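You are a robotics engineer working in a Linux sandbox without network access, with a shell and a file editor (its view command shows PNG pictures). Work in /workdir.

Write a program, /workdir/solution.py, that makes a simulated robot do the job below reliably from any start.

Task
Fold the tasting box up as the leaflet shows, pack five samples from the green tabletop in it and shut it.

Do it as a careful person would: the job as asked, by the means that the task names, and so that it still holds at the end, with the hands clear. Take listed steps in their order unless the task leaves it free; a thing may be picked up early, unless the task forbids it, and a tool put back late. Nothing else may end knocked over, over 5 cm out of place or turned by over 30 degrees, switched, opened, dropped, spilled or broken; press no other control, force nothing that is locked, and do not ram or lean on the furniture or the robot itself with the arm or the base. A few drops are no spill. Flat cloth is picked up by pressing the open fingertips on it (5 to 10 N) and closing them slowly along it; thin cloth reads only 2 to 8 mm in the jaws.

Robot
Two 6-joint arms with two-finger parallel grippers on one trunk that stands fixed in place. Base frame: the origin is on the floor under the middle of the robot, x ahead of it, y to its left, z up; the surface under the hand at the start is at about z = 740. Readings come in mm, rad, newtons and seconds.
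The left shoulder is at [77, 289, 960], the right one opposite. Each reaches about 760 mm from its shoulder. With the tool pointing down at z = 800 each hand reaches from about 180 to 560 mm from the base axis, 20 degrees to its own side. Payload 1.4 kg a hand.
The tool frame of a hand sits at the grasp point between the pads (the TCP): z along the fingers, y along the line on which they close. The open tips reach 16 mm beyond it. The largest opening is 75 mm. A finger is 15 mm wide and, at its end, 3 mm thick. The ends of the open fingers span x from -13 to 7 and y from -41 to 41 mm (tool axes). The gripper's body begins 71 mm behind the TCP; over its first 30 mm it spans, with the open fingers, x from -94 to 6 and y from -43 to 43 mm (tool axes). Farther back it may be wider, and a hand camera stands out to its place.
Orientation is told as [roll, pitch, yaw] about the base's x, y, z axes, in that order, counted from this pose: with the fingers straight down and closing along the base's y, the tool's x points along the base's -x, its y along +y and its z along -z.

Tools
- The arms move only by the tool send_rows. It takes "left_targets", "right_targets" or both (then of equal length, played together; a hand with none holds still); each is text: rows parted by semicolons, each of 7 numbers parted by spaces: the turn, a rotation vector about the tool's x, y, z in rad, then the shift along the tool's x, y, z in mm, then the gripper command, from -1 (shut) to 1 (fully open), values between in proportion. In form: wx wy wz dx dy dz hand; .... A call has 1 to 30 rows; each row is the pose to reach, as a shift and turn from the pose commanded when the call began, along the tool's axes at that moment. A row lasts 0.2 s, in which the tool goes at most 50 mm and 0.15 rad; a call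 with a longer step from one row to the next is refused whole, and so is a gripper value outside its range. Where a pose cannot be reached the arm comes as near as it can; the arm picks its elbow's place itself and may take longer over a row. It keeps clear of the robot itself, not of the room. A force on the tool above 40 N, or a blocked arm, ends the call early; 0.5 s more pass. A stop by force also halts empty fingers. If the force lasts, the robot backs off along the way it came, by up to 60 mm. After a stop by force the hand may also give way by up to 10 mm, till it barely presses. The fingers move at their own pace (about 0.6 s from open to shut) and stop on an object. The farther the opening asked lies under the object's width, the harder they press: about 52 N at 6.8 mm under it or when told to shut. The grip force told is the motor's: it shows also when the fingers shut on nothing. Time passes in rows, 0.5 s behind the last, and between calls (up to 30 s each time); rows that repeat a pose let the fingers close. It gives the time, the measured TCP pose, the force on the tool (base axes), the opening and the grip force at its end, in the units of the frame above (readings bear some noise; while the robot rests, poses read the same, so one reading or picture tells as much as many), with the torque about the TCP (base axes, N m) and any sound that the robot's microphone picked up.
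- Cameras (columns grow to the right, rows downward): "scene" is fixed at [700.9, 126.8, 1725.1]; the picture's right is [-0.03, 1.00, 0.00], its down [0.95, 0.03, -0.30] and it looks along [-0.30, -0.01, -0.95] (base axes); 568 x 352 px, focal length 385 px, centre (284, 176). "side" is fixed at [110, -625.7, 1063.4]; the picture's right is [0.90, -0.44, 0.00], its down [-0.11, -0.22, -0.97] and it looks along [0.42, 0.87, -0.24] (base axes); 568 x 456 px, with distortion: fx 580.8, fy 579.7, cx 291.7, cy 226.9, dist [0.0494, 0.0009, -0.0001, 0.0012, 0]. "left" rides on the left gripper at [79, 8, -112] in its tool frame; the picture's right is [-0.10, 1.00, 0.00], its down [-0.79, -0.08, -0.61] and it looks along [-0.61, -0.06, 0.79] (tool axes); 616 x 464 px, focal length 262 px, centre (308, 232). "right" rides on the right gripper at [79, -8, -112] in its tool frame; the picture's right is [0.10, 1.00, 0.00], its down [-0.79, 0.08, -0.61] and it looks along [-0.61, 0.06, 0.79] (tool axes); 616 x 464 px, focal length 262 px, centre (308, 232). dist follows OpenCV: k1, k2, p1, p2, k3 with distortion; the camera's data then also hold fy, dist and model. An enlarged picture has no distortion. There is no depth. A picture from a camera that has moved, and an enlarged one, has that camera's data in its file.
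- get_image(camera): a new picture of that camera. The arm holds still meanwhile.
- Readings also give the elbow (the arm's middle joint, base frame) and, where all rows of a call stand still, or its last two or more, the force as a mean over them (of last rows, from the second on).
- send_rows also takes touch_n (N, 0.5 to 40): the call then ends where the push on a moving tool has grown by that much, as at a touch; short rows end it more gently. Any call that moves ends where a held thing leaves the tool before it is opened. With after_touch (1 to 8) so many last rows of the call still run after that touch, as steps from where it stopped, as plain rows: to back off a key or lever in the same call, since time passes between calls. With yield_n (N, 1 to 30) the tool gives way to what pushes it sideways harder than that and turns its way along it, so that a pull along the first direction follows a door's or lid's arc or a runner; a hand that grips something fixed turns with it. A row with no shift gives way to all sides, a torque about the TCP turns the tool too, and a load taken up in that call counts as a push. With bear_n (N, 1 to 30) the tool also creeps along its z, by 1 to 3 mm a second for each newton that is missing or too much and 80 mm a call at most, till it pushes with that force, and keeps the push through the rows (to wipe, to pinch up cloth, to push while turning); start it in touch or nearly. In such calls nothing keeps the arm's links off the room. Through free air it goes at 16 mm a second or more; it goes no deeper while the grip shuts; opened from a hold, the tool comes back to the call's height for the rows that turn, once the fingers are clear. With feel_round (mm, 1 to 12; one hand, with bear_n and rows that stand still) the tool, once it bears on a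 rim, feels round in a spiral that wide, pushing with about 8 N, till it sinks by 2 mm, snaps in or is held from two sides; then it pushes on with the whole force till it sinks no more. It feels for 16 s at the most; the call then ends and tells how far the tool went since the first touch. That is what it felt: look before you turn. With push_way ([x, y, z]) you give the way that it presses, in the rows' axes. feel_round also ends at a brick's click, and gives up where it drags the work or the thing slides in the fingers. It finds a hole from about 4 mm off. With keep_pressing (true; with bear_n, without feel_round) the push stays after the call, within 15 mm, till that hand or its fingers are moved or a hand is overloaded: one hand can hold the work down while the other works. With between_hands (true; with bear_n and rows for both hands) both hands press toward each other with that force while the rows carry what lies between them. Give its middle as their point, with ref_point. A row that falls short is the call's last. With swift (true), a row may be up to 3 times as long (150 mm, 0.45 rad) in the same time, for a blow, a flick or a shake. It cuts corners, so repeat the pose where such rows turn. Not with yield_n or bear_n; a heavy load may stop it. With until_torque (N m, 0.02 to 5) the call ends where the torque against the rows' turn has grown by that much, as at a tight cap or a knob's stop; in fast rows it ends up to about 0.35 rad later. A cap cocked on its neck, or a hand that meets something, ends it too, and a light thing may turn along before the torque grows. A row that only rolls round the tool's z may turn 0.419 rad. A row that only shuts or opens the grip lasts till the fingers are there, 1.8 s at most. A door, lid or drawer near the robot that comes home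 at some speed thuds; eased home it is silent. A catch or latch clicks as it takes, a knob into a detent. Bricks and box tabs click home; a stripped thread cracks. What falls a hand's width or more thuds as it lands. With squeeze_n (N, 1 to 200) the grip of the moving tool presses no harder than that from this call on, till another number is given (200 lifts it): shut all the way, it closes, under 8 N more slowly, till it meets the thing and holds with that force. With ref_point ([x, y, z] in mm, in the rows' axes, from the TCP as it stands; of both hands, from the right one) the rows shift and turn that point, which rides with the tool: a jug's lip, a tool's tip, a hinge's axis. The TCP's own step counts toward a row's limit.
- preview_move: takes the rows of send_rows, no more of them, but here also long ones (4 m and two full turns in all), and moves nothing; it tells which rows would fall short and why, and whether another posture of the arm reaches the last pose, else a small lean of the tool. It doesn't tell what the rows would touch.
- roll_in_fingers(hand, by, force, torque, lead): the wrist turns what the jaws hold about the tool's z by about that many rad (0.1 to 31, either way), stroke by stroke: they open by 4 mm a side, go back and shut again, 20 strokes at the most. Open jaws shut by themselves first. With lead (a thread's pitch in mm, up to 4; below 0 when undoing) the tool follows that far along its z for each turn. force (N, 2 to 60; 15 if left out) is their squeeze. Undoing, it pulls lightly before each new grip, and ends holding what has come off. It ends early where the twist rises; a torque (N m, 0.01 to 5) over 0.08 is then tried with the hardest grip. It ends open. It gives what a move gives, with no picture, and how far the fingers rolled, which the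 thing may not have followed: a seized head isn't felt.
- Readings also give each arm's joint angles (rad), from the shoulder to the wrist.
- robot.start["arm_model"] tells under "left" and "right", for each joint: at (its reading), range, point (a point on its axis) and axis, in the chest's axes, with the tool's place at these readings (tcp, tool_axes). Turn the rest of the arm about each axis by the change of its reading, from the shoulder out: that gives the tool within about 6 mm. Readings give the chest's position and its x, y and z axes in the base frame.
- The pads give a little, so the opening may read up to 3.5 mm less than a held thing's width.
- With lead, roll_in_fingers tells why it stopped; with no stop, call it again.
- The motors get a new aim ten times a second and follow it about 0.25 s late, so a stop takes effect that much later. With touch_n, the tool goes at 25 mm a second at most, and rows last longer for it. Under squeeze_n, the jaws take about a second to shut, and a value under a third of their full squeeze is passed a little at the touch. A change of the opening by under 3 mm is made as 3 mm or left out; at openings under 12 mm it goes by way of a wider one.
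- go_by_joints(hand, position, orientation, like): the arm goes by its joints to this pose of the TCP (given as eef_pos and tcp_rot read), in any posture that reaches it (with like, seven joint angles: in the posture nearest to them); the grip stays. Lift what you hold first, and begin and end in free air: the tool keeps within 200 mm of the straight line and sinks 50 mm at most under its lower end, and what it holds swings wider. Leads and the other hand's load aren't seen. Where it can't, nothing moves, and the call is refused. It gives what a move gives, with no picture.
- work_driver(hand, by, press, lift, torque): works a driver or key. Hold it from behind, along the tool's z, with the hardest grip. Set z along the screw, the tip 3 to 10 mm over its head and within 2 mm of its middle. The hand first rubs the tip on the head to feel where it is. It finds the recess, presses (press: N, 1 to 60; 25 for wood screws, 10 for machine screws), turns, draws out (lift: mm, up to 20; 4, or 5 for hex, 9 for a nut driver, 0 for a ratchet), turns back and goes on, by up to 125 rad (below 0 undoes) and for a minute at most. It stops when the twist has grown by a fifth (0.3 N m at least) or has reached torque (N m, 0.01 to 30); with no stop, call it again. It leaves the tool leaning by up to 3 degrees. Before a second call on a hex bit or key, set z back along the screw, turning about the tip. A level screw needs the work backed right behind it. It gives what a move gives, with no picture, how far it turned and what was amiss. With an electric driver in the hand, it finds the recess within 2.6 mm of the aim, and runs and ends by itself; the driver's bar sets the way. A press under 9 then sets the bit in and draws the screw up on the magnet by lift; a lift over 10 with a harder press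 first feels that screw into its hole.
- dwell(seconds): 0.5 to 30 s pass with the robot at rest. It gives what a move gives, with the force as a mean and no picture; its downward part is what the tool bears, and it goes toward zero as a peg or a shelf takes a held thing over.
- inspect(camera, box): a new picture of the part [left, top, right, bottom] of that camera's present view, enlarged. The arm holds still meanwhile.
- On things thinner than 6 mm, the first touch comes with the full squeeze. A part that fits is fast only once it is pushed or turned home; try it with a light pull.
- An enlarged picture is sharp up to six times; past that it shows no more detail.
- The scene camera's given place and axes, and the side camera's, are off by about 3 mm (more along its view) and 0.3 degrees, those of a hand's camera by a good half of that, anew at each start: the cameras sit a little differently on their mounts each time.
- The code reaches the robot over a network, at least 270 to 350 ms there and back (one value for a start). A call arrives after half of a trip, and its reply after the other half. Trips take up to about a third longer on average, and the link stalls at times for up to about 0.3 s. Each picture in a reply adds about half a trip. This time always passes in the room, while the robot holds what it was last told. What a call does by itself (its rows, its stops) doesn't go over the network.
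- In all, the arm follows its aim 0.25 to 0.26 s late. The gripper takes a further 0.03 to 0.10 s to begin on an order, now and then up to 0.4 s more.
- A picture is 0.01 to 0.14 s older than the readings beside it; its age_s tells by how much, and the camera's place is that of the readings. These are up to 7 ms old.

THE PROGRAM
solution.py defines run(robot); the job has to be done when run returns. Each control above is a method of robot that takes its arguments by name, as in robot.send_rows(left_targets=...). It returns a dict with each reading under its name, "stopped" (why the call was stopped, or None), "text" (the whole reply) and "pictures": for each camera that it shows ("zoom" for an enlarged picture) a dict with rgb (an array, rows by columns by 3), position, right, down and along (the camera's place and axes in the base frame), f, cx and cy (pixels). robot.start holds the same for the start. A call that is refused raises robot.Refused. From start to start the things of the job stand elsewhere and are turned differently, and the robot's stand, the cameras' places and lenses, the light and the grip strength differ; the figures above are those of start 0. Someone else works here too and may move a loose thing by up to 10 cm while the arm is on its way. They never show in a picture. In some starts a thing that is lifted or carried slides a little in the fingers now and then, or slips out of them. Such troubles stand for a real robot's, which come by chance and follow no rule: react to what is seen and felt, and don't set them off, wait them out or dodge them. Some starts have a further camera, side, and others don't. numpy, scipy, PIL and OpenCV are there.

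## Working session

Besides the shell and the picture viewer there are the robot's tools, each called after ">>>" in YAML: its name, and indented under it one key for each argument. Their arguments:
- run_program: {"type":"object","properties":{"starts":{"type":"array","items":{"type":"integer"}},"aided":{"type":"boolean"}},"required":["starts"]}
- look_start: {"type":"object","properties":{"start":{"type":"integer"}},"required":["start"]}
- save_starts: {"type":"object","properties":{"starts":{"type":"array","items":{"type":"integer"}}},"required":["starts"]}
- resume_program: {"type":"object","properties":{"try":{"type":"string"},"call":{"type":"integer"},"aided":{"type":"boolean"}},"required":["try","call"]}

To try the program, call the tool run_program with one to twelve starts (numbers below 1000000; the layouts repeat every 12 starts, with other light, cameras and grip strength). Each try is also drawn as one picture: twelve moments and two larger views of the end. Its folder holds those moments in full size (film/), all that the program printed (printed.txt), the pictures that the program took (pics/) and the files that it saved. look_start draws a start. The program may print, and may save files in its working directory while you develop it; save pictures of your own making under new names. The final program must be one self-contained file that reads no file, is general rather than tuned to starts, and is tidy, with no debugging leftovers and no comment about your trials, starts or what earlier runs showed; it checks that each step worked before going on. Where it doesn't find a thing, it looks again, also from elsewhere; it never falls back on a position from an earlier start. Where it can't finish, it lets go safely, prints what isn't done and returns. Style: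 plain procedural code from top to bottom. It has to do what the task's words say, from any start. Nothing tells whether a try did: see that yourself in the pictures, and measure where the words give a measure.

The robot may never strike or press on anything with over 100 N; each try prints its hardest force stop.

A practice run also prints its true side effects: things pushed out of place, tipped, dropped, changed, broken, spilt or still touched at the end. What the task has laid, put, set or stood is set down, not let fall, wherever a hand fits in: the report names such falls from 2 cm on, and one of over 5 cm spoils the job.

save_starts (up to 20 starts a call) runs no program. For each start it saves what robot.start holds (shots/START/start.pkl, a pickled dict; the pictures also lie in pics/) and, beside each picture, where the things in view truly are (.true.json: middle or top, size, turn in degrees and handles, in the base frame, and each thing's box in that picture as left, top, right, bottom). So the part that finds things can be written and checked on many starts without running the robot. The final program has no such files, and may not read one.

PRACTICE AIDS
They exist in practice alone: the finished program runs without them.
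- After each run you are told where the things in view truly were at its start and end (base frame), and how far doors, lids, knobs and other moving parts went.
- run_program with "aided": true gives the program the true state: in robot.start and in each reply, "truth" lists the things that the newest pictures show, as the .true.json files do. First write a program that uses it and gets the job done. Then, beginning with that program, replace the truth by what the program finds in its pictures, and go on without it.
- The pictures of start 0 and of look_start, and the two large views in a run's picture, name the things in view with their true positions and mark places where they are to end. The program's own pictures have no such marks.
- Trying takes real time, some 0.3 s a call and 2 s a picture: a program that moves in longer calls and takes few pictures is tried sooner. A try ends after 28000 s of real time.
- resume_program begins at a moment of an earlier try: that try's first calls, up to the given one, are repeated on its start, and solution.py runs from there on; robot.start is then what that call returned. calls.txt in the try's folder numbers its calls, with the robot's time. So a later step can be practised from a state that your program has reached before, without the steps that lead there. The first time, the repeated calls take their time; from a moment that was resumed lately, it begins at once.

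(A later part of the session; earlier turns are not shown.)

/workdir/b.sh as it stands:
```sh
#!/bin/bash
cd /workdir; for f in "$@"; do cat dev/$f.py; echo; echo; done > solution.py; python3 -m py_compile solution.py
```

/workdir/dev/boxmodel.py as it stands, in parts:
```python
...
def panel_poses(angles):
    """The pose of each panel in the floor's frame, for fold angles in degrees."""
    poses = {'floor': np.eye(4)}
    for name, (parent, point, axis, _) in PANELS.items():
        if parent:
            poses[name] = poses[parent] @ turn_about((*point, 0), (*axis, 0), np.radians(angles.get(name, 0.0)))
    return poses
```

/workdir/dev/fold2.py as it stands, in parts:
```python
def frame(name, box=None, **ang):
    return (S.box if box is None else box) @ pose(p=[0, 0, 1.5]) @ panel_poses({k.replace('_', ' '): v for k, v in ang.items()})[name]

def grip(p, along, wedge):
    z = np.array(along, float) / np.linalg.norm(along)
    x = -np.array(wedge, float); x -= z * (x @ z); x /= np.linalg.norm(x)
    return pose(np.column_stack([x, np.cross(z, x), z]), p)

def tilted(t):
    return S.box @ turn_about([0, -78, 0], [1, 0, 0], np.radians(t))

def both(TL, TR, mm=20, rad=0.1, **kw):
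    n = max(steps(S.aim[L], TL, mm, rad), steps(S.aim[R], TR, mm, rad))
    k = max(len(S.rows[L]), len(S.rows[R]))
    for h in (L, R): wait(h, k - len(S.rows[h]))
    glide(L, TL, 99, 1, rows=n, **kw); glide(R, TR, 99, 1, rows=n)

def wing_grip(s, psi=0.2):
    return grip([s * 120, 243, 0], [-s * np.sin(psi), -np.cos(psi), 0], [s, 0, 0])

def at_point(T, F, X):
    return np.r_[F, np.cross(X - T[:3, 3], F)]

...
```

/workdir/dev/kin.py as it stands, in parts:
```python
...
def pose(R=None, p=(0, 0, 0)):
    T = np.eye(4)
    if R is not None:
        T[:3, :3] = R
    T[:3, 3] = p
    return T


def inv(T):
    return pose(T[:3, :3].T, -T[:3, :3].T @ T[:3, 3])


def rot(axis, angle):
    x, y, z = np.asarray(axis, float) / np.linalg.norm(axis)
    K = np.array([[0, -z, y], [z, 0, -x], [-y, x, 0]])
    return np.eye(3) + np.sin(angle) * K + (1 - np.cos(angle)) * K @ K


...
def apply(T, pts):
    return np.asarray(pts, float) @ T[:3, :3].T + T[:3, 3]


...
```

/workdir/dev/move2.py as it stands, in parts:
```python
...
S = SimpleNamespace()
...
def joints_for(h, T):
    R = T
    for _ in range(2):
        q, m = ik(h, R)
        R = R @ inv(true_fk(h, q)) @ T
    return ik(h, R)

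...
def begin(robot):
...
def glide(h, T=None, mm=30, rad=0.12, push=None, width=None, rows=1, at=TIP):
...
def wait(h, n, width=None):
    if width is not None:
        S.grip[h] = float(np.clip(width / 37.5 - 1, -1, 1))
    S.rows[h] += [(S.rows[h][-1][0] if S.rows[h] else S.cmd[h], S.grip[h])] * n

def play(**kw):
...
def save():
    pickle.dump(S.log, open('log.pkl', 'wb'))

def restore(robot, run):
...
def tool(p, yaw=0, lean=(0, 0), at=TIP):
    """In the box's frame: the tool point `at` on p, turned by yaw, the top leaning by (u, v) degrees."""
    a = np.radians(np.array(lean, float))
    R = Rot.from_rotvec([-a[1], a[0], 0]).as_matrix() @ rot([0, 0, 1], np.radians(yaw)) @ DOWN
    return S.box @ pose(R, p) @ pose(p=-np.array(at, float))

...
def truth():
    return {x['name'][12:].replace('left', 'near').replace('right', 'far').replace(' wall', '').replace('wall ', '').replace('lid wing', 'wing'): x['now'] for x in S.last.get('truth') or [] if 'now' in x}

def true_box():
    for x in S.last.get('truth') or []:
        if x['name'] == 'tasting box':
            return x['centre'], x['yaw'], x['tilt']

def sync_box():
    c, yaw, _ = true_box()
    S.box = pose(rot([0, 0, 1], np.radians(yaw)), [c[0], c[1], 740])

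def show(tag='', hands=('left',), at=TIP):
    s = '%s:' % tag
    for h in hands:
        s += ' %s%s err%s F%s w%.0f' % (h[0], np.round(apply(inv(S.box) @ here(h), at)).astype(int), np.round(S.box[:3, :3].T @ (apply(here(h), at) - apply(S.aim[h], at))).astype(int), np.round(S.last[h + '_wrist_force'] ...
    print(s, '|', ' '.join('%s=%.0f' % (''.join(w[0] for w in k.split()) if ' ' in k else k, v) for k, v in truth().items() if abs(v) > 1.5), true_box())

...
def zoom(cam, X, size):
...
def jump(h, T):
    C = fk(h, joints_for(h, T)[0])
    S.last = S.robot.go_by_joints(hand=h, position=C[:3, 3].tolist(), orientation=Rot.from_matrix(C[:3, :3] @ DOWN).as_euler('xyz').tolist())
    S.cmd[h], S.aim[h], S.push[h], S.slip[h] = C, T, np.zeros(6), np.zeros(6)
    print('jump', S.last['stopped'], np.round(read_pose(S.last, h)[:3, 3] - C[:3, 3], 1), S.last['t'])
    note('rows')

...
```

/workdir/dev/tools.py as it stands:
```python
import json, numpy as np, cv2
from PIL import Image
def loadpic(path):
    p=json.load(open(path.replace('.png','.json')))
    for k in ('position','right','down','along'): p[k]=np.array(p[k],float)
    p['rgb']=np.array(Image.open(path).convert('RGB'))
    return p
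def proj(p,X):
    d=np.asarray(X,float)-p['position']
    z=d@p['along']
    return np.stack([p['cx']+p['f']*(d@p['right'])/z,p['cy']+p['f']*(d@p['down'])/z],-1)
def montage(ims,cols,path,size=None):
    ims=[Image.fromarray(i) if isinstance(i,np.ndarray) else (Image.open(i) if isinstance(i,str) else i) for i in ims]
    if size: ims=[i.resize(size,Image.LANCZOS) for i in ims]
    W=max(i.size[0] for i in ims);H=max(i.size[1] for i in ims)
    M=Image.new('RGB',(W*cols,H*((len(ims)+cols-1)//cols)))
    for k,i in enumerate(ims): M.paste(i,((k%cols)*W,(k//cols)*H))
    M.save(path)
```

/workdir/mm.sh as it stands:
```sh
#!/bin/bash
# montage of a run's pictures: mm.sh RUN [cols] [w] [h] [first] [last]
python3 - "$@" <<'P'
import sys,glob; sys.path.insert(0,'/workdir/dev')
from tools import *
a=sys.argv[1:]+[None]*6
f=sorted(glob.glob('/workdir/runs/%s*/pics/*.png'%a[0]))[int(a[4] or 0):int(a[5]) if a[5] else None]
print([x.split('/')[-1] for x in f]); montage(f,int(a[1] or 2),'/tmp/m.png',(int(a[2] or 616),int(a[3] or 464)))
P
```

>>> resume_program:
  try: "035_start0"
  call: 135
  aided: true

```text
start 0: the program ran to its end; ended at 455 s after 25 calls; force stops 0; side effects: tasting box front is still touched; tasting box inner is still touched; tasting box right dust is still touched; picture: runs/040_start0/film.png
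truly, at the start (base frame, mm): tasting box middle [419.0, 137.0, 741.0], turned 5.0 degrees; sample middle [547.0, -97.0, 751.0], turned -93.0 degrees; tasting box inside top [418.0, 139.0, 743.0], turned 5.0 degrees; sample middle [363.0, -113.0, 751.0], turned -84.0 degrees; sample middle [502.0, -109.0, 751.0], turned -87.0 degrees; sample middle [447.0, -107.0, 751.0], turned -86.0 degrees; sample middle [621.0, -152.0, 751.0], turned -75.0 degrees; tasting box left side middle [297.0, 127.0, 741.0], turned to -0.0 degrees (shut 90.0, open 0.0); tasting box left front ear middle [306.0, 24.0, 741.0], turned to -0.0 degrees (shut 90.0, open 0.0); tasting box left back ear middle [288.0, 228.0, 741.0], turned to 0.0 degrees (shut 90.0, open 0.0); tasting box front wall middle [427.0, 35.0, 741.0], turned to -0.0 degrees (shut 90.0, open 0.0); tasting box wall top middle [430.0, 6.0, 741.0], turned to 0.0 degrees (shut 90.0, open 0.0); tasting box back wall middle [410.0, 239.0, 741.0], turned to 0.0 degrees (shut 90.0, open 0.0); tasting box inner wall middle [432.0, -22.0, 741.0], turned to 0.0 degrees (shut 90.0, open 0.0); tasting box left lid wing middle [291.0, 329.0, 741.0], turned to 0.0 degrees (shut 90.0, open 0.0); tasting box right side middle [540.0, 147.0, 741.0], turned to -0.0 degrees (shut 90.0, open 0.0)
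truly, at the end (base frame, mm): tasting box middle [440.0, 113.0, 762.0], turned 54.0 degrees; sample middle [547.0, -97.0, 751.0], turned -93.0 degrees; tasting box inside top [439.0, 113.0, 764.0], turned 54.0 degrees; sample middle [363.0, -113.0, 751.0], turned -84.0 degrees; sample middle [502.0, -109.0, 751.0], turned -87.0 degrees; sample middle [447.0, -107.0, 751.0], turned -86.0 degrees; sample middle [621.0, -152.0, 751.0], turned -75.0 degrees; tasting box left front ear middle [463.0, 13.0, 767.0], turned to 89.6 degrees (shut 90.0, open 0.0); tasting box right lid wing middle [384.0, 291.0, 880.0], turned to -1.5 degrees (shut 90.0, open 0.0); tasting box front wall middle [505.0, 65.0, 767.0], turned to 90.0 degrees (shut 90.0, open 0.0); tasting box inner wall middle [500.0, 69.0, 769.0], turned to 97.7 degrees (shut 90.0, open 0.0); tasting box wall top middle [507.0, 63.0, 792.0], turned to 82.9 degrees (shut 90.0, open 0.0); tasting box left side middle [388.0, 31.0, 786.0], turned to 90.0 degrees (shut 90.0, open 0.0); tasting box lid flap middle [282.0, 227.0, 957.0], turned to -1.3 degrees (shut 90.0, open 0.0); tasting box lid middle [320.0, 200.0, 878.0], turned to 17.6 degrees (shut 90.0, open 0.0); tasting box right front ear middle [542.0, 122.0, 768.0], turned to 89.6 degrees (shut 90.0, open 0.0)
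truly, parts that move: tasting box left side turns from 90 (shut) to 0 (open) degrees: -0 at the start, -0 to 90.4 on the way, 90 at the end; tasting box left front ear turns from 90 (shut) to 0 (open) degrees: -0 at the start, -0 to 89.9 on the way, 89.6 at the end; tasting box left back ear turns from 90 (shut) to 0 (open) degrees: 0 at the start, 0 to 146 on the way, 83.9 at the end; tasting box front wall turns from 90 (shut) to 0 (open) degrees: -0 at the start, -0 to 90.5 on the way, 90 at the end; tasting box wall top turns from 90 (shut) to 0 (open) degrees: 0 at the start, 0 to 83.5 on the way, 82.9 at the end; tasting box back wall turns from 90 (shut) to 0 (open) degrees: 0 at the start, -0.7 to 0.1 on the way, 0 at the end; tasting box inner wall turns from 90 (shut) to 0 (open) degrees: 0 at the start, 0 to 98 on the way, 97.7 at the end; tasting box left lid wing turns from 90 (shut) to 0 (open) degrees: 0 at the start, 0 to 0.1 on the way, 0.1 at the end
err[-1  0  5] F[-2  0  3] w0 | fs=92 nfe=90 fbe=76 ffe=90 front=90 inner=96 top=83 ns=90 ([398.0, 152.0, 741.0], -1.0, 0)
left: l[58 75 83] err[3 2 1] F[-1 -1 -3] w30 | nfe=90 fbe=76 fs=92 front=90 inner=96 top=83 ns=90 nbe=84 ([398.0, 152.0, 741.0], -1.0, 0)
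held: r[-51 -80   8] err[-6 -7 -6] F[-1 -2  7] w8 | nfe=90 front=90 inner=97 top=84 ns=90 ffe=90 nbe=84 fs=92 ([399.0, 143.0, 741.0], 0.0, 0)
moved: r[-51 -74   8] err[-6 -1 -6] F[-9 -5  4] w8 | nfe=90 front=90 inner=98 top=83 ns=90 ffe=90 nbe=84 fs=92 ([428.0, 119.0, 741.0], 55.0, 0)
tilted: r[-51 -92   8] err[-6 -9 -5] F[-11  -2   4] w8 | nfe=90 front=90 inner=98 top=83 ns=90 ffe=90 nbe=84 fbe=76 ([451.0, 104.0, 788.0], 54.0, 38)
pinched N=52: l[116 170 181] err[-4  3  0] F[0 3 3] w2 | nfe=90 fw=-2 front=90 inner=98 top=82 ns=90 lid=6 ffe=90 ([451.0, 104.0, 788.0], 54.0, 38)
b12: l[116 168 181] err[-3  2  2] F[-2  1 -5] w2 r[-53 -88   8] err[-8 -7 -6] F[10  2  0] w8 | nfe=90 fw=-3 front=90 inner=98 top=83 ns=90 lid=6 ffe=90 ([446.0, 105.0, 781.0], 53.0, 31)
b26: l[116 174 166] err[-4  3  4] F[-4  1  2] w2 r[-54 -85   8] err[-9 -7 -7] F[9 2 0] w8 | nfe=90 fw=-3 front=90 inner=98 top=83 ns=90 lid=9 ffe=90 ([440.0, 109.0, 769.0], 53.0, 21)
b40: l[116 176 144] err[-4  6  0] F[-3  4  3] w2 r[-54 -83   8] err[-9 -7 -7] F[9 3 2] w8 | nfe=90 fw=-4 front=90 inner=97 top=83 ns=90 lid=22 ffe=90 ([437.0, 111.0, 757.0], 53.0, 11)
b54: l[117 172 121] err[-3  7 -2] F[-5  2 -1] w2 r[-55 -81   7] err[-10  -8  -7] F[7 0 6] w8 | nfe=90 fw=-4 front=90 inner=97 top=83 ns=90 lid=35 ffe=90 ([436.0, 112.0, 745.0], 53.0, 2)
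b68: l[121 139 136] err[ 2  6 -5] F[-11   0  -4] w2 r[-55 -81   7] err[-10  -8  -7] F[ 7 -1  6] w9 | nfe=90 fw=-5 front=90 inner=97 top=83 ns=90 lid=47 ffe=90 ([439.0, 112.0, 744.0], 52.0, 1)
b78: l[121 110 150] err[2 3 1] F[-10   1  -1] w2 r[-55 -81   7] err[-10  -8  -7] F[8 1 7] w8 | nfe=90 fw=-5 front=90 inner=98 top=83 ns=90 lid=39 ffe=90 ([440.0, 112.0, 742.0], 51.0, 0)
b86: l[121  86 160] err[ 1 -1  8] F[-14   2   0] w2 r[-55 -81   7] err[-10  -8  -7] F[ 4 -3  6] w9 | nfe=90 fw=-6 front=90 inner=97 top=83 ns=90 lid=29 ffe=90 ([440.0, 112.0, 741.0], 51.0, 0)
relaxed: l[117 153 174] err[-3  7 -1] F[-1  0 -4] w2 r[-51 -87   9] err[ -6 -10  -6] F[-8 -4  3] w8 | nfe=90 front=90 inner=98 top=83 ns=90 lid=18 ffe=90 ([440.0, 113.0, 762.0], 54.0, 15)
{'near front ear': 89.6, 'far wing': -1.5, 'front': 90.0, 'inner': 97.7, 'top': 82.9, 'near side': 90.0, 'lid flap': -1.3, 'lid': 17.7, 'far front ear': 89.6}
```

```bash
cd /workdir && head -12 runs/040_start0/printed.txt; ./mm.sh 040 1 616 464
```

```text
restored at 355.9 355.9
pinched N=52: l[-72  78  22] err[-8 -1  0] F[ 0 -1  5] w2 | nbe=80 front=90 ffe=90 inner=96 top=83 ns=89 nfe=90 fs=89 ([399.0, 152.0, 741.0], 3.0, 0)
turned: l[-85  51  24] err[0 9 2] F[ 6  1 -3] w2 | nbe=146 ffe=90 ns=89 front=90 inner=96 top=83 fs=89 nfe=90 ([387.0, 137.0, 746.0], -6.0, 1)
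left: l[-61  71  78] err[ 3 -3  1] F[ 0  0 -2] w30 | ffe=90 front=90 inner=96 nbe=84 top=83 fs=89 ns=90 nfe=90 ([387.0, 140.0, 742.0], -5.0, 0)
{'right hand out of reach, approached as far as the arm can': "row 13 (row 13: the arm would meet the robot's body; short by 16.0 mm and 0.052 rad)"}
STOP None
pinched N=40: l[50 86 43] err[-7  2 16] F[-1  0 10] w0 | fbe=95 nfe=90 fs=92 front=90 inner=96 top=83 nbe=84 ns=90 ([398.0, 152.0, 741.0], -1.0, 0)
turned: l[80 36 32] err[-1  0  5] F[-2  0  3] w0 | fs=92 nfe=90 fbe=76 ffe=90 front=90 inner=96 top=83 ns=90 ([398.0, 152.0, 741.0], -1.0, 0)
left: l[58 75 83] err[3 2 1] F[-1 -1 -3] w30 | nfe=90 fbe=76 fs=92 front=90 inner=96 top=83 ns=90 nbe=84 ([398.0, 152.0, 741.0], -1.0, 0)
held: r[-51 -80   8] err[-6 -7 -6] F[-1 -2  7] w8 | nfe=90 front=90 inner=97 top=84 ns=90 ffe=90 nbe=84 fs=92 ([399.0, 143.0, 741.0], 0.0, 0)
moved: r[-51 -74   8] err[-6 -1 -6] F[-9 -5  4] w8 | nfe=90 front=90 inner=98 top=83 ns=90 ffe=90 nbe=84 fs=92 ([428.0, 119.0, 741.0], 55.0, 0)
tilted: r[-51 -92   8] err[-6 -9 -5] F[-11  -2   4] w8 | nfe=90 front=90 inner=98 top=83 ns=90 ffe=90 nbe=84 fbe=76 ([451.0, 104.0, 788.0], 54.0, 38)
['211_zoom.png']
```

View /workdir/runs/040_start0/film.png

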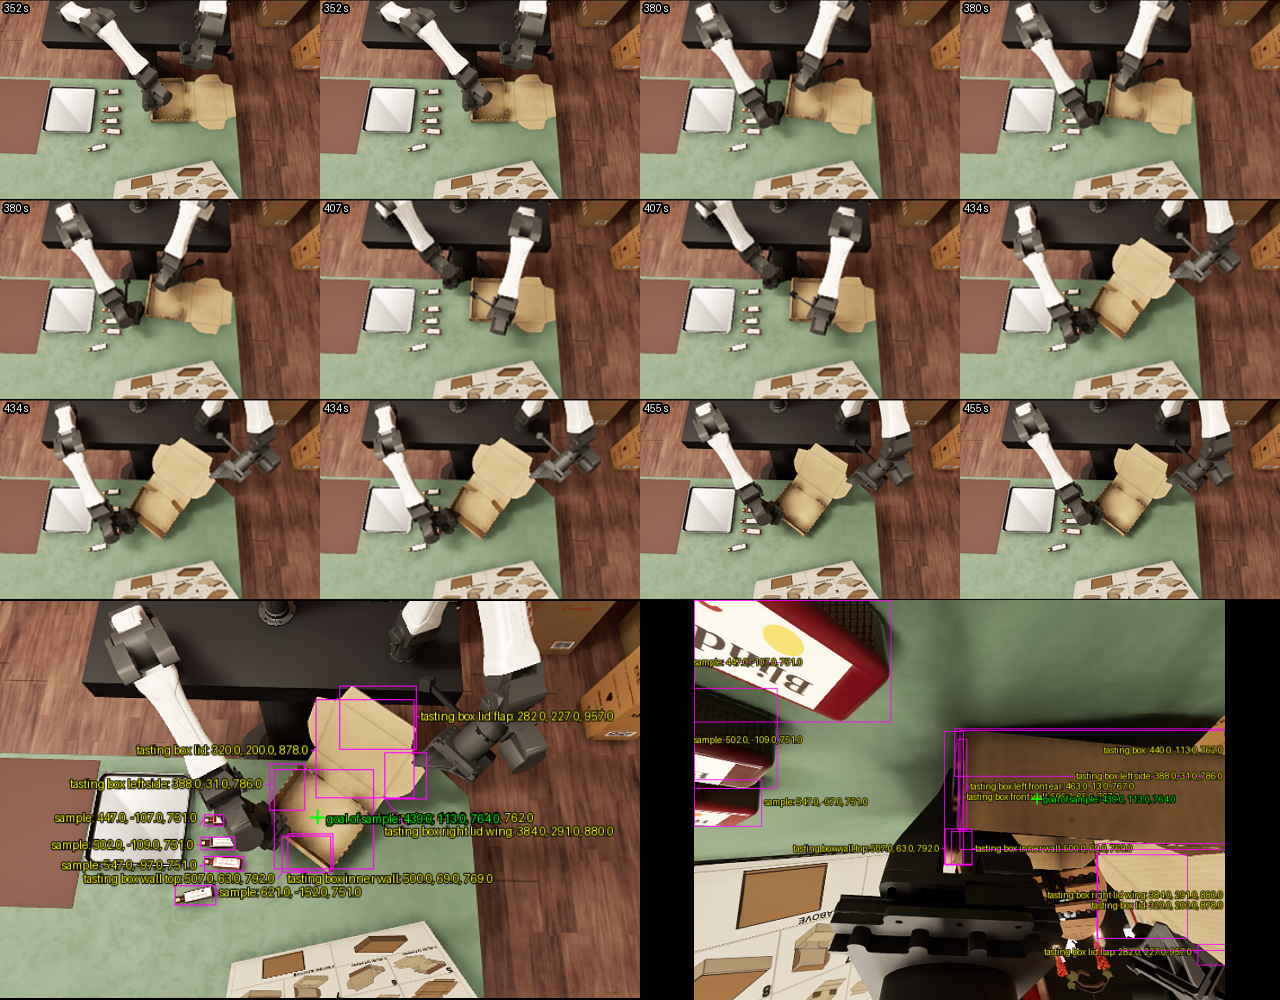

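```bash
cd /workdir && python3 - <<'E'
import pickle
L=pickle.load(open('runs/040_start0/log.pkl','rb'))
for x in L[-1]['r']['truth']: print(x)
print(L[-1]['r']['t'])
for e in L:
    if any('out of reach' in k for k in e['r']) and e['r']['t']>356: print(e['r']['text'][:1500])
E
tail -2 runs/040_start0/calls.txt
```

```text
{'name': 'tasting box', 'centre': [440.0, 113.0, 762.0], 'size': [193.0, 153.0, 3.0], 'yaw': 54.0, 'tilt': 15, 'foot_top_z': [740.0, 783.0]}
{'name': 'sample', 'centre': [547.0, -97.0, 751.0], 'size': [84.0, 25.0, 22.0], 'yaw': -93.0, 'tilt': 0, 'foot_top_z': [740.0, 762.0]}
{'name': 'tasting box inside', 'top': [439.0, 114.0, 763.0], 'size': [166.0, 116.0], 'yaw': 54.0}
{'name': 'sample', 'centre': [363.0, -113.0, 751.0], 'size': [84.0, 25.0, 22.0], 'yaw': -84.0, 'tilt': 0, 'foot_top_z': [740.0, 762.0]}
{'name': 'sample', 'centre': [502.0, -109.0, 751.0], 'size': [84.0, 25.0, 22.0], 'yaw': -87.0, 'tilt': 0, 'foot_top_z': [740.0, 762.0]}
{'name': 'sample', 'centre': [447.0, -107.0, 751.0], 'size': [84.0, 25.0, 22.0], 'yaw': -86.0, 'tilt': 0, 'foot_top_z': [740.0, 762.0]}
{'name': 'sample', 'centre': [621.0, -152.0, 751.0], 'size': [84.0, 25.0, 22.0], 'yaw': -75.0, 'tilt': 0, 'foot_top_z': [740.0, 762.0]}
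{'name': 'tasting box left front ear', 'centre': [463.0, 13.0, 767.0], 'handles': [[474.0, 33.0, 757.0]], 'moves': 'turns', 'axis': [0.21, -0.16, 0.97], 'pivot': [446.0, -11.0, 768.0], 'now': 89.6, 'shut_open': [90.0, 0.0]}
{'name': 'tasting box right lid wing', 'centre': [384.0, 291.0, 880.0], 'handles': [[388.0, 307.0, 890.0]], 'moves': 'turns', 'axis': [0.41, -0.29, -0.86], 'pivot': [374.0, 274.0, 878.0], 'now': -1.5, 'shut_open': [90.0, 0.0]}
{'name': 'tasting box front wall', 'centre': [505.0, 65.0, 767.0], 'moves': 'turns', 'axis': [-0.59, -0.81, 0.0], 'pivot': [500.0, 69.0, 742.0], 'now': 90.0, 'shut_open': [90.0, 0.0]}
{'name': 'tasting box inner wall', 'centre': [500.0, 69.0, 769.0], 'handles': [[497.0, 71.0, 753.0]], 'moves': 'turns', 'axis': [-0.59, -0.81, 0.0], 'pivot': [505.0, 65.0, 794.0], 'now': 97.7, 'shut_open': [90.0, 0.0]}
{'name': 'tasting box wall top', 'centre': [508.0, 63.0, 792.0], 'moves': 'turns', 'axis': [-0.59, -0.81, 0.0], 'pivot': [510.0, 61.0, 791.0], 'now': 82.9, 'shut_open': [90.0, 0.0]}
{'name': 'tasting box left side', 'centre': [388.0, 31.0, 786.0], 'moves': 'turns', 'axis': [-0.78, 0.57, 0.26], 'pivot': [383.0, 35.0, 761.0], 'now': 90.0, 'shut_open': [90.0, 0.0]}
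{'name': 'tasting box lid flap', 'centre': [282.0, 227.0, 957.0], 'handles': [[276.0, 232.0, 969.0]], 'moves': 'turns', 'axis': [0.59, 0.81, 0.0], 'pivot': [291.0, 221.0, 939.0], 'now': -1.3, 'shut_open': [90.0, 0.0]}
{'name': 'tasting box lid', 'centre': [320.0, 200.0, 877.0], 'moves': 'turns', 'axis': [0.59, 0.81, 0.0], 'pivot': [350.0, 179.0, 815.0], 'now': 17.7, 'shut_open': [90.0, 0.0]}
{'name': 'tasting box right front ear', 'centre': [543.0, 122.0, 768.0], 'handles': [[529.0, 104.0, 764.0]], 'moves': 'turns', 'axis': [-0.22, 0.14, -0.97], 'pivot': [560.0, 145.0, 768.0], 'now': 89.6, 'shut_open': [90.0, 0.0]}
455.1
t: 388.6
left_eef_pos: [326.4, 221.2, 837.3]
left_tcp_rot: [0.01, 0.009, 0.017]
left_wrist_force: [0.8, -0.4, -3.0]
left_wrist_torque: [-0.04, -0.06, 0.0]
left_gripper_width: 30.0
left_grasp_force: 0.0
left_joint angles: [0.251, 0.339, 0.0, 2.025, 0.791, 1.58, 0.267]
left_elbow: [164.1, 273.0, 1208.9]
right_eef_pos: [297.2, 43.0, 778.5]
right_tcp_rot: [0.63, -0.145, -0.208]
right_wrist_force: [0.4, 0.2, 2.6]
right_wrist_torque: [0.16, 0.03, 0.03]
right_gripper_width: 0.0
right_grasp_force: 40.2
right_joint angles: [0.789, 0.541, 0.0, 2.238, -0.248, 1.346, 1.019]
right_elbow: [170.2, -189.1, 1186.1]
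right hand out of reach, approached as far as the arm can: row 13 (row 13: the arm would meet the robot's body; short by 16.0 mm and 0.052 rad)
right joints allow a turn about the tool's z of: [1.047, -3.142]
chest position: [-0.0, 0.0, 959.8]
chest axes: [[1.0, 0.0, 0.0], [0.0, 1.0, 0.0], [0.0, 0.0, 1.0]]
159 451.6 s dwell
160 455.1 s send_rows
```

```bash
cd /workdir && cat >> dev/fold2.py <<'E'

MIDDLE = {'lid': (0, 199), 'lid flap': (0, 290.5), 'far wing': (110.8, 202.4), 'near wing': (-110.8, 202.4), 'back': (0, 102)}

def lid_state(box=None):
    from scipy.optimize import least_squares
    box = S.box if box is None else box
    tr = truth(); seen = {x['name'][12:].replace('left', 'near').replace('right', 'far').replace(' wall', '').replace('lid wing', 'wing'): x['centre'] for x in S.last.get('truth') or [] if 'now' in x}
    names = ['back', 'lid', 'flap', 'far wing', 'near wing']; key = {'flap': 'lid flap'}
    old = getattr(S, 'ang', dict.fromkeys(names, 0.0))
    def res(x):
        P = panel_poses(dict(zip(names, x))); r = [(x[i] - old[n]) * 0.01 for i, n in enumerate(names)]
        for i, n in enumerate(names):
            k = key.get(n, n)
            if k in seen: r += [(x[i] - tr[k]) * 3, *(apply(box @ pose(p=[0, 0, 1.5]) @ P[n], [*MIDDLE[k], 0]) - seen[k])]
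        return r
    S.ang = dict(zip(names, least_squares(res, [old[n] for n in names]).x.round(1).tolist()))
    print('   state', S.ang, [n for n in names if key.get(n, n) in seen])
    return S.ang

def true_pose():
    c, yaw, t = true_box()
    return pose(rot([0, 0, 1], np.radians(yaw)) @ rot([1, 0, 0], np.radians(t)), np.array(c) - [0, 0, 1.5])

def wing2(s, box, ang, psi=0.2, top=154, dwell=8):
    name = ('near' if s < 0 else 'far') + ' wing'
    at = lambda a: frame(name, box, **{**ang, name: a}) @ wing_grip(s, psi)
    for a in np.linspace(0, top, 13)[1:]: glide(L, at(a), rad=0.12)
    wait(L, 3); play(); show('rolled', (L, R))
    S.robot.dwell(seconds=dwell)
    for a in np.linspace(top, 88, 6)[1:]: glide(L, at(a), rad=0.14)
    wait(L, 1); wait(L, 3, 30); glide(L, S.aim[L] @ pose(p=[0, 0, -50]), 20); wait(L, 2); play(); show('left')
E
cat > dev/exp_c.py <<'E'
def run(robot):
    begin(robot); restore(robot, '040')
    try:
        S.box = pose(rot([0, 0, 1], np.radians(55)), [425, 120, 740])
        H = inv(S.box) @ tool([-45, -73, 14], 0, (-33, 0)); G = wing_grip(1)
        both(frame('back', tilted(0), back=58) @ G, tilted(0) @ H, 12); wait(R, 3, 34); glide(R, pose(p=[0, 0, 60]) @ S.aim[R]); play()
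        jump(R, S.aim[R]); sync_box(); lid_state()
        glide(R, pose(p=[0, 0, 60]) @ S.box @ H, 30, width=34); glide(R, S.box @ H, 10); wait(R, 1); wait(R, 4, 0); play(squeeze_n=200); show('held', (R,))
        S.box = pose(rot([0, 0, 1], np.radians(55)), [425, 120, 740])
        both(frame('back', tilted(0), back=58) @ G, tilted(0) @ H, 12)
        for b, l, f in ((70, 0, 5), (82, 0, 6), (94, -4, 7), (104, -10, 8)):
            F = frame('lid', back=b, lid=l); X = apply(F, [0, 127.7, 0]); f = F[:3, 2] * f
            TL, TR = F @ G, S.box @ H
            glide(L, TL, 99, 1, push=at_point(TL, f, X), rows=4); glide(R, TR, 99, 1, push=at_point(TR, -f, X) + at_point(TR, np.array([0, 0, -6]), TR[:3, 3]), rows=4)
            wait(L, 1); play(); show('b%d' % b, (L, R)); lid_state(true_pose())
        zoom('side', [0, 60, 110], 420); S.robot.dwell(seconds=5)
        for t, b, l in ((0, 75, 5), (0, 55, 10), (10, 45, 15)): both(frame('lid', tilted(t), back=b, lid=l) @ G, tilted(t) @ H, 12)
        wait(L, 1); play(); show('relaxed', (L, R)); lid_state(true_pose())
        wing2(1, tilted(10), dict(back=45, lid=15)); lid_state(true_pose())
        zoom('side', [0, 60, 110], 420)
    finally:
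        save()
E
./b.sh kin boxmodel move2 fold1 fold2 exp_c;  T0=040:455.1 python3 dev/dry.py 0 2>&1| grep -v '|' | tail
```

```text
restored at 455.1 455.1
jump None [0. 0. 0.] 457.75
   state {'back': 51.0, 'lid': 15.6, 'flap': -1.6, 'far wing': -1.4, 'near wing': 0.0} ['lid', 'flap', 'far wing']
   state {'back': 26.8, 'lid': 17.7, 'flap': -1.3, 'far wing': -1.5, 'near wing': 0.0} ['lid', 'flap', 'far wing']
   state {'back': 26.8, 'lid': 17.7, 'flap': -1.3, 'far wing': -1.5, 'near wing': 0.0} ['lid', 'flap', 'far wing']
   state {'back': 26.8, 'lid': 17.7, 'flap': -1.3, 'far wing': -1.5, 'near wing': 0.0} ['lid', 'flap', 'far wing']
   state {'back': 26.8, 'lid': 17.7, 'flap': -1.3, 'far wing': -1.5, 'near wing': 0.0} ['lid', 'flap', 'far wing']
   state {'back': 26.8, 'lid': 17.7, 'flap': -1.3, 'far wing': -1.5, 'near wing': 0.0} ['lid', 'flap', 'far wing']
   state {'back': 26.8, 'lid': 17.7, 'flap': -1.3, 'far wing': -1.5, 'near wing': 0.0} ['lid', 'flap', 'far wing']
time 483.3500000000001 calls 14
```

>>> resume_program:
  try: "040_start0"
  call: 160
  aided: true

```text
start 0: the program ran to its end; ended at 502 s after 14 calls; force stops 0; side effects: tasting box front is still touched; tasting box inner is still touched; picture: runs/041_start0/film.png
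truly, at the start (base frame, mm): tasting box middle [419.0, 137.0, 741.0], turned 5.0 degrees; sample middle [547.0, -97.0, 751.0], turned -93.0 degrees; tasting box inside top [418.0, 139.0, 743.0], turned 5.0 degrees; sample middle [363.0, -113.0, 751.0], turned -84.0 degrees; sample middle [502.0, -109.0, 751.0], turned -87.0 degrees; sample middle [447.0, -107.0, 751.0], turned -86.0 degrees; sample middle [621.0, -152.0, 751.0], turned -75.0 degrees; tasting box left side middle [297.0, 127.0, 741.0], turned to -0.0 degrees (shut 90.0, open 0.0); tasting box left front ear middle [306.0, 24.0, 741.0], turned to -0.0 degrees (shut 90.0, open 0.0); tasting box left back ear middle [288.0, 228.0, 741.0], turned to 0.0 degrees (shut 90.0, open 0.0); tasting box front wall middle [427.0, 35.0, 741.0], turned to -0.0 degrees (shut 90.0, open 0.0); tasting box wall top middle [430.0, 6.0, 741.0], turned to 0.0 degrees (shut 90.0, open 0.0); tasting box back wall middle [410.0, 239.0, 741.0], turned to 0.0 degrees (shut 90.0, open 0.0); tasting box inner wall middle [432.0, -22.0, 741.0], turned to 0.0 degrees (shut 90.0, open 0.0); tasting box left lid wing middle [291.0, 329.0, 741.0], turned to 0.0 degrees (shut 90.0, open 0.0); tasting box right side middle [540.0, 147.0, 741.0], turned to -0.0 degrees (shut 90.0, open 0.0)
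truly, at the end (base frame, mm): tasting box middle [437.0, 117.0, 754.0], turned 54.0 degrees; sample middle [547.0, -97.0, 751.0], turned -93.0 degrees; tasting box inside top [435.0, 118.0, 756.0], turned 54.0 degrees; sample middle [363.0, -113.0, 751.0], turned -84.0 degrees; sample middle [502.0, -109.0, 751.0], turned -87.0 degrees; sample middle [447.0, -107.0, 751.0], turned -86.0 degrees; sample middle [621.0, -152.0, 751.0], turned -75.0 degrees; tasting box left front ear middle [459.0, 18.0, 768.0], turned to 89.6 degrees (shut 90.0, open 0.0); tasting box front wall middle [501.0, 70.0, 768.0], turned to 89.6 degrees (shut 90.0, open 0.0); tasting box inner wall middle [496.0, 74.0, 770.0], turned to 98.7 degrees (shut 90.0, open 0.0); tasting box wall top middle [502.0, 70.0, 794.0], turned to 81.8 degrees (shut 90.0, open 0.0); tasting box left side middle [383.0, 36.0, 779.0], turned to 89.8 degrees (shut 90.0, open 0.0); tasting box right lid wing middle [389.0, 263.0, 882.0], turned to 89.5 degrees (shut 90.0, open 0.0); tasting box lid flap middle [287.0, 222.0, 952.0], turned to -1.4 degrees (shut 90.0, open 0.0); tasting box right front ear middle [538.0, 127.0, 770.0], turned to 89.6 degrees (shut 90.0, open 0.0); tasting box lid middle [322.0, 197.0, 869.0], turned to 10.5 degrees (shut 90.0, open 0.0)
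truly, parts that move: tasting box left side turns from 90 (shut) to 0 (open) degrees: -0 at the start, -0 to 90.4 on the way, 89.8 at the end; tasting box left front ear turns from 90 (shut) to 0 (open) degrees: -0 at the start, -0 to 89.9 on the way, 89.6 at the end; tasting box left back ear turns from 90 (shut) to 0 (open) degrees: 0 at the start, 0 to 146 on the way, 83.9 at the end; tasting box front wall turns from 90 (shut) to 0 (open) degrees: -0 at the start, -0 to 90.5 on the way, 89.6 at the end; tasting box wall top turns from 90 (shut) to 0 (open) degrees: 0 at the start, 0 to 83.5 on the way, 81.8 at the end; tasting box back wall turns from 90 (shut) to 0 (open) degrees: 0 at the start, -0.7 to 0.1 on the way, 0 at the end; tasting box inner wall turns from 90 (shut) to 0 (open) degrees: 0 at the start, 0 to 98.9 on the way, 98.7 at the end; tasting box left lid wing turns from 90 (shut) to 0 (open) degrees: 0 at the start, 0 to 0.1 on the way, 0.1 at the end
restored at 455.1 455.1
jump None [-0.6 -5.3 -6.8] 459.1
   state {'back': 33.0, 'lid': 25.9, 'flap': -1.3, 'far wing': -1.8, 'near wing': 0.0} ['lid', 'flap', 'far wing']
held: r[-49 -73  12] err[-4  0 -2] F[0 0 3] w8 | nfe=90 fw=-2 front=90 inner=98 top=82 ns=90 lid=26 ffe=90 ([438.0, 109.0, 742.0], 54.0, 0)
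b70: l[119 122 152] err[-1 -6 10] F[-11   0  -1] w2 r[-53 -81  10] err[-8 -8 -4] F[ 2 -6 11] w8 | nfe=90 fw=-5 front=90 inner=98 top=82 ns=90 lid=12 ffe=90 ([440.0, 111.0, 741.0], 52.0, 0)
   state {'back': 57.7, 'lid': 12.3, 'flap': -1.3, 'far wing': -5.0, 'near wing': 0.0} ['lid', 'flap', 'far wing']
b82: l[120  85 164] err[  1 -13  14] F[-14   2   1] w2 r[-52 -80  11] err[-7 -7 -3] F[ 1 -7 10] w8 | nfe=90 fw=-6 front=90 inner=98 top=82 ns=90 lid=7 ffe=90 ([440.0, 112.0, 741.0], 52.0, 0)
   state {'back': 74.8, 'lid': 7.1, 'flap': -1.3, 'far wing': -5.9, 'near wing': 0.0} ['lid', 'flap', 'far wing']
b94: l[120  53 168] err[  0 -20  16] F[-15   2   2] w3 r[-51 -78  11] err[-6 -5 -3] F[ 3 -6 11] w9 | nfe=90 fw=-6 front=90 inner=98 top=82 ns=90 ffe=90 ([440.0, 113.0, 741.0], 51.0, 0)
   state {'back': 90.2, 'lid': -0.1, 'flap': -1.3, 'far wing': -6.3, 'near wing': 0.0} ['lid', 'flap', 'far wing']
b104: l[119  34 166] err[ -1 -23  16] F[-17   1   2] w4 r[-51 -78  11] err[-6 -5 -3] F[ 4 -7  9] w9 | nfe=90 fw=-6 front=90 inner=98 top=82 ns=90 lid=9 ffe=90 ([440.0, 113.0, 741.0], 51.0, 0)
   state {'back': 90.4, 'lid': 8.6, 'flap': -1.3, 'far wing': -6.1, 'near wing': 0.0} ['lid', 'flap', 'far wing']
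relaxed: l[117 137 168] err[-3  0  4] F[-8 -1  0] w2 r[-46 -84  13] err[-1 -8 -1] F[-8 -5  1] w8 | nfe=90 front=90 inner=98 top=82 ns=90 lid=15 ffe=90 ([438.0, 116.0, 751.0], 54.0, 7)
   state {'back': 45.9, 'lid': 15.4, 'flap': -1.3, 'far wing': -1.4, 'near wing': 0.0} ['lid', 'flap', 'far wing']
rolled: l[ 73 133 174] err[5 7 7] F[7 1 3] w2 r[-47 -83  13] err[-2 -7 -1] F[-6 -6  1] w8 | nfe=90 fw=150 front=90 inner=99 top=82 ns=90 lf=-14 lid=16 ffe=90 ([434.0, 115.0, 752.0], 56.0, 7)
left: l[ 91 120 224] err[-3  1  2] F[ 0 -1 -4] w30 | nfe=90 front=90 inner=99 top=82 ns=90 fw=90 ffe=90 lid=10 ([437.0, 117.0, 754.0], 54.0, 9)
   state {'back': 43.0, 'lid': 10.5, 'flap': -1.4, 'far wing': 89.6, 'near wing': 0.0} ['lid', 'flap', 'far wing']
```

```bash
cd /workdir; tail -1 runs/041_start0/calls.txt; cat > dev/exp_c.py <<'E'
def run(robot):
    begin(robot); restore(robot, '041')
    try:
        H = inv(S.box) @ tool([-45, -73, 14], 0, (-33, 0))
        ang = dict(back=S.ang['back'], lid=S.ang['lid'])
        glide(L, S.aim[L] @ pose(p=[0, 0, -45]), 25); play()
        S.box = pose(rot([0, 0, 1], np.radians(55)), [460, 105, 740])
        glide(R, tilted(12) @ H, 10, 0.05); wait(R, 2)
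        F = frame('lid', tilted(12), **ang)
        for u, a in ((60, 90), (0, 130), (-70, 165)):
            glide(L, F @ grip([u, 345, 0], [0, -1, 0], [np.cos(np.radians(a)), 0, np.sin(np.radians(a))]), 30, 0.14, width=60)
        play(); show('over', (L, R))
        B = true_pose(); a = lid_state(B); ang = dict(back=a['back'], lid=a['lid'])
        T = frame('lid', B, **ang) @ wing_grip(-1)
        glide(L, T @ pose(p=[0, 0, -85]), 20); glide(L, T, 12); wait(L, 1); wait(L, 4, 0); play(squeeze_n=200); show('pinched N=%.0f' % S.last['left_grasp_force'])
        wing2(-1, B, ang); lid_state(true_pose())
        zoom('side', [0, 60, 110], 420)
    finally:
        save()
E
./b.sh kin boxmodel move2 fold1 fold2 exp_c;  T0=041:502.0 python3 dev/dry.py 0 2>&1| grep -v '|' | tail
```

```text
174 501.6 s inspect
restored at 501.3 501.3
   state {'back': 43.0, 'lid': 10.5, 'flap': -1.4, 'far wing': 89.6, 'near wing': 0.0} ['lid', 'flap', 'far wing']
   state {'back': 43.0, 'lid': 10.5, 'flap': -1.4, 'far wing': 89.6, 'near wing': 0.0} ['lid', 'flap', 'far wing']
time 522.2499999999999 calls 7
```

>>> resume_program:
  try: "041_start0"
  call: 174
  aided: true

```text
start 0: the program ran to its end; ended at 532 s after 7 calls; force stops 0; side effects: tasting box front is still touched; tasting box inner is still touched; picture: runs/042_start0/film.png
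truly, at the start (base frame, mm): tasting box middle [419.0, 137.0, 741.0], turned 5.0 degrees; sample middle [547.0, -97.0, 751.0], turned -93.0 degrees; tasting box inside top [418.0, 139.0, 743.0], turned 5.0 degrees; sample middle [363.0, -113.0, 751.0], turned -84.0 degrees; sample middle [502.0, -109.0, 751.0], turned -87.0 degrees; sample middle [447.0, -107.0, 751.0], turned -86.0 degrees; sample middle [621.0, -152.0, 751.0], turned -75.0 degrees; tasting box left side middle [297.0, 127.0, 741.0], turned to -0.0 degrees (shut 90.0, open 0.0); tasting box left front ear middle [306.0, 24.0, 741.0], turned to -0.0 degrees (shut 90.0, open 0.0); tasting box left back ear middle [288.0, 228.0, 741.0], turned to 0.0 degrees (shut 90.0, open 0.0); tasting box front wall middle [427.0, 35.0, 741.0], turned to -0.0 degrees (shut 90.0, open 0.0); tasting box wall top middle [430.0, 6.0, 741.0], turned to 0.0 degrees (shut 90.0, open 0.0); tasting box back wall middle [410.0, 239.0, 741.0], turned to 0.0 degrees (shut 90.0, open 0.0); tasting box inner wall middle [432.0, -22.0, 741.0], turned to 0.0 degrees (shut 90.0, open 0.0); tasting box left lid wing middle [291.0, 329.0, 741.0], turned to 0.0 degrees (shut 90.0, open 0.0); tasting box right side middle [540.0, 147.0, 741.0], turned to -0.0 degrees (shut 90.0, open 0.0)
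truly, at the end (base frame, mm): tasting box middle [464.0, 103.0, 756.0], turned 56.0 degrees; sample middle [547.0, -97.0, 751.0], turned -93.0 degrees; tasting box inside top [463.0, 104.0, 758.0], turned 56.0 degrees; sample middle [363.0, -113.0, 751.0], turned -84.0 degrees; sample middle [502.0, -109.0, 751.0], turned -87.0 degrees; sample middle [447.0, -107.0, 751.0], turned -86.0 degrees; sample middle [621.0, -152.0, 751.0], turned -75.0 degrees; tasting box left front ear middle [490.0, 4.0, 767.0], turned to 89.6 degrees (shut 90.0, open 0.0); tasting box front wall middle [531.0, 58.0, 767.0], turned to 89.6 degrees (shut 90.0, open 0.0); tasting box inner wall middle [526.0, 61.0, 769.0], turned to 98.9 degrees (shut 90.0, open 0.0); tasting box wall top middle [532.0, 57.0, 793.0], turned to 81.6 degrees (shut 90.0, open 0.0); tasting box left side middle [414.0, 20.0, 781.0], turned to 89.8 degrees (shut 90.0, open 0.0); tasting box left lid wing middle [314.0, 94.0, 887.0], turned to 89.8 degrees (shut 90.0, open 0.0); tasting box lid flap middle [320.0, 201.0, 960.0], turned to 0.9 degrees (shut 90.0, open 0.0); tasting box right front ear middle [566.0, 116.0, 768.0], turned to 89.6 degrees (shut 90.0, open 0.0); tasting box lid middle [352.0, 179.0, 876.0], turned to 11.4 degrees (shut 90.0, open 0.0)
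truly, parts that move: tasting box left side turns from 90 (shut) to 0 (open) degrees: -0 at the start, -0 to 90 on the way, 89.8 at the end; tasting box left front ear turns from 90 (shut) to 0 (open) degrees: -0 at the start, -0 to 89.9 on the way, 89.6 at the end; tasting box left back ear turns from 90 (shut) to 0 (open) degrees: 0 at the start, 0 to 86.7 on the way, 86.7 at the end; tasting box front wall turns from 90 (shut) to 0 (open) degrees: -0 at the start, -0 to 90.4 on the way, 89.6 at the end; tasting box wall top turns from 90 (shut) to 0 (open) degrees: 0 at the start, 0 to 82.9 on the way, 81.6 at the end; tasting box back wall turns from 90 (shut) to 0 (open) degrees: 0 at the start, 0 to 0 on the way, 0 at the end; tasting box inner wall turns from 90 (shut) to 0 (open) degrees: 0 at the start, 0 to 98.9 on the way, 98.9 at the end; tasting box left lid wing turns from 90 (shut) to 0 (open) degrees: 0 at the start, 0 to 151 on the way, 89.8 at the end
restored at 501.3 501.6
over: l[-73 163 272] err[0 6 2] F[ 4 -3  4] w60 r[-47 -79  13] err[-2 -3 -1] F[-10  -5   2] w8 | nfe=90 front=90 inner=99 top=82 ns=90 ffe=90 nbe=87 ([468.0, 103.0, 756.0], 55.0, 11)
   state {'back': 40.9, 'lid': 13.2, 'flap': -1.4, 'far wing': -1.4, 'near wing': 0.1} ['flap', 'near wing']
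pinched N=52: l[-119  143  161] err[-2  3  0] F[-2  1  2] w2 | nfe=90 front=90 inner=99 top=82 ns=90 ffe=90 lid=14 ([467.0, 103.0, 756.0], 55.0, 11)
rolled: l[-64 133 169] err[0 3 3] F[ 5 -2  2] w2 r[-48 -76  13] err[-3  0 -2] F[-8 -3  2] w8 | nfe=90 nw=151 front=90 inner=99 top=82 lf=-11 lid=12 ns=90 ffe=90 ([464.0, 103.0, 756.0], 56.0, 11)
left: l[-90 128 225] err[0 1 5] F[ 0  2 -3] w30 | nfe=90 front=90 inner=99 top=82 ns=90 nw=90 ffe=90 lid=11 ([464.0, 103.0, 756.0], 56.0, 11)
   state {'back': 42.5, 'lid': 11.4, 'flap': 0.9, 'far wing': -1.4, 'near wing': 89.8} ['lid', 'flap', 'near wing']
```

```bash
cd /workdir; tail -1 runs/042_start0/calls.txt; cat >> dev/fold2.py <<'E'

def flap(ang, top=100):
    G = grip([0, 297, 0], [0, -1, 0], [1, 0, 0])
    at = lambda a: frame('flap', back=ang['back'], lid=ang['lid'], flap=a) @ G
    glide(L, at(0) @ pose(p=[0, 0, -55]), 30, 0.14, width=60); glide(L, at(0), 12); wait(L, 1); wait(L, 4, 0); play(squeeze_n=200); show('pinched N=%.0f' % S.last['left_grasp_force'])
    for a in np.linspace(0, top, 9)[1:]: glide(L, at(a), rad=0.12)
    wait(L, 2); play(); show('rolled', (L, R)); lid_state(true_pose())
    for a in np.linspace(top, 48, 5)[1:]: glide(L, at(a), rad=0.14)
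    wait(L, 1); wait(L, 3, 30); glide(L, S.aim[L] @ pose(p=[0, 0, -50]), 20); wait(L, 2); play(); show('left'); lid_state(true_pose())

def samples():
    return sorted([(x['centre'], x['yaw']) for x in S.last['truth'] if x['name'] == 'sample'])

def pack_one(c, yaw, u0, u1):
    B = pose(rot([0, 0, 1], np.radians(yaw + 90)), [c[0], c[1], 740])
    for lean in range(0, 40, 4):
        T = B @ inv(S.box) @ tool([0, -8, 8], 90, (-lean, -10))
        if joints_for(R, pose(p=[0, 0, 70]) @ T)[1] > 0.1: break
    glide(R, pose(p=[0, 0, 80]) @ T, 40, 0.14, width=46); glide(R, pose(p=[0, 0, 30]) @ T, 25); glide(R, T, 8); wait(R, 1); wait(R, 6, 0); play(squeeze_n=25); show('picked lean %d N=%.0f' % (lean, S.last['right_grasp_force']), (R,))
    P = lambda u, z: tool([u, 2, z], 90, (0, -10))
    glide(R, pose(p=[0, 0, 80]) @ T, 20); glide(R, P(u0, 90), 30); wait(R, 1); glide(R, P(u0, 30), 15); glide(R, P(u0, 12), 5); glide(R, P(u1, 12), 5); wait(R, 1); play(); show('placed', (R,))
    wait(R, 3, 31); glide(R, P(u1, 85), 20); play(squeeze_n=200)
E
cat > dev/exp_c.py <<'E'
def run(robot):
    begin(robot); restore(robot, '042')
    try:
        H = inv(S.box) @ tool([-45, -73, 14], 0, (-33, 0))
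        glide(L, S.aim[L] @ pose(p=[0, 0, -45]), 25)
        F = frame('lid', tilted(12), back=42, lid=11)
        for u, a in ((-70, 150), (0, 100), (30, 50)):
            glide(L, F @ grip([u, 350, 0], [0, -1, 0], [np.cos(np.radians(a)), 0, np.sin(np.radians(a))]), 30, 0.14, width=60)
        play()
        S.box = pose(rot([0, 0, 1], np.radians(10)), [425, 110, 740])
        glide(R, S.box @ H, 10, 0.05); wait(R, 2); play(); show('moved', (R,)); sync_box()
        flap(lid_state(true_pose()))
        glide(L, tool([0, 260, 200], 0, (0, 30)), 30); wait(R, 3, 34); glide(R, pose(p=[0, 0, 75]) @ S.aim[R], 20); play(); sync_box(); show('free', (L, R))
        zoom('side', [0, 60, 110], 420)
        sm = [([363, -113], -84), ([447, -107], -86), ([502, -109], -87), ([547, -97], -93), ([621, -152], -75)]
        for (c, yaw), (u0, u1) in zip(sm, ((-58, -60), (-20, -38), (2, -7), (34, 24), (60, 60))):
            pack_one(c, yaw, u0, u1)
        glide(R, tool([0, -150, 100], 45, (0, -30)), 30); play(); print(samples()); lid_state(true_pose())
        zoom('scene', [0, 0, 40], 400)
    finally:
        save()
E
./b.sh kin boxmodel move2 fold1 fold2 exp_c;  T0=042:532.0 python3 dev/dry.py 0 425 110 10 2>&1| grep -v '|' | tail -20
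```

```text
181 532.1 s inspect
restored at 531.8 531.8
   state {'back': 40.9, 'lid': 13.2, 'flap': -1.4, 'far wing': -1.4, 'near wing': 0.1} []
Traceback (most recent call last):
  File "/workdir/dev/dry.py", line 46, in <module>
    f=Fake(int(sys.argv[1]));solution.run(f);print('time',f.t,'calls',f.n)
                             ~~~~~~~~~~~~^^^
  File "/workdir/solution.py", line 557, in run
    flap(lid_state(true_pose()))
    ~~~~^^^^^^^^^^^^^^^^^^^^^^^^
  File "/workdir/solution.py", line 527, in flap
    for a in np.linspace(0, top, 9)[1:]: glide(L, at(a), rad=0.12)
                                         ~~~~~^^^^^^^^^^^^^^^^^^^^
  File "/workdir/solution.py", line 212, in glide
    assert m > 0, (h, q, m)
           ^^^^^
AssertionError: ('left', array([0.30819279, 0.77503234, 1.25713703, 1.55820486, 2.27127184,
       0.59451215]), np.float64(-0.02220485832675334))
```

```bash
cd /workdir && sed -i 's/G = grip(\[0, 297, 0\], \[0, -1, 0\], \[1, 0, 0\])/G = grip([0, 297, 0], [0.36, -1, 0], [1, 0, 0])/' dev/fold2.py; ./b.sh kin boxmodel move2 fold1 fold2 exp_c;  T0=042:532.0 python3 dev/dry.py 0 425 110 10 2>&1| grep -v '|' | tail -20
```

```text
restored at 531.8 531.8
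   state {'back': 40.9, 'lid': 13.2, 'flap': -1.4, 'far wing': -1.4, 'near wing': 0.1} []
!!! call 3 hands 12 body height 62
   state {'back': 40.9, 'lid': 13.2, 'flap': -1.4, 'far wing': -1.4, 'near wing': 0.1} []
   state {'back': 40.9, 'lid': 13.2, 'flap': -1.4, 'far wing': -1.4, 'near wing': 0.1} []
Traceback (most recent call last):
  File "/workdir/dev/dry.py", line 46, in <module>
    f=Fake(int(sys.argv[1]));solution.run(f);print('time',f.t,'calls',f.n)
                             ~~~~~~~~~~~~^^^
  File "/workdir/solution.py", line 562, in run
    pack_one(c, yaw, u0, u1)
    ~~~~~~~~^^^^^^^^^^^^^^^^
  File "/workdir/solution.py", line 542, in pack_one
    glide(R, pose(p=[0, 0, 80]) @ T, 20); glide(R, P(u0, 90), 30); wait(R, 1); glide(R, P(u0, 30), 15); glide(R, P(u0, 12), 5); glide(R, P(u1, 12), 5); wait(R, 1); play(); show('placed', (R,))
                                          ~~~~~^^^^^^^^^^^^^^^^^^
  File "/workdir/solution.py", line 212, in glide
    assert m > 0, (h, q, m)
           ^^^^^
AssertionError: ('right', array([ 0.8649573 ,  1.31633341,  0.24017101,  1.46772673,  1.40421685,
       -0.81161778]), np.float64(-0.31955642893502273))
```

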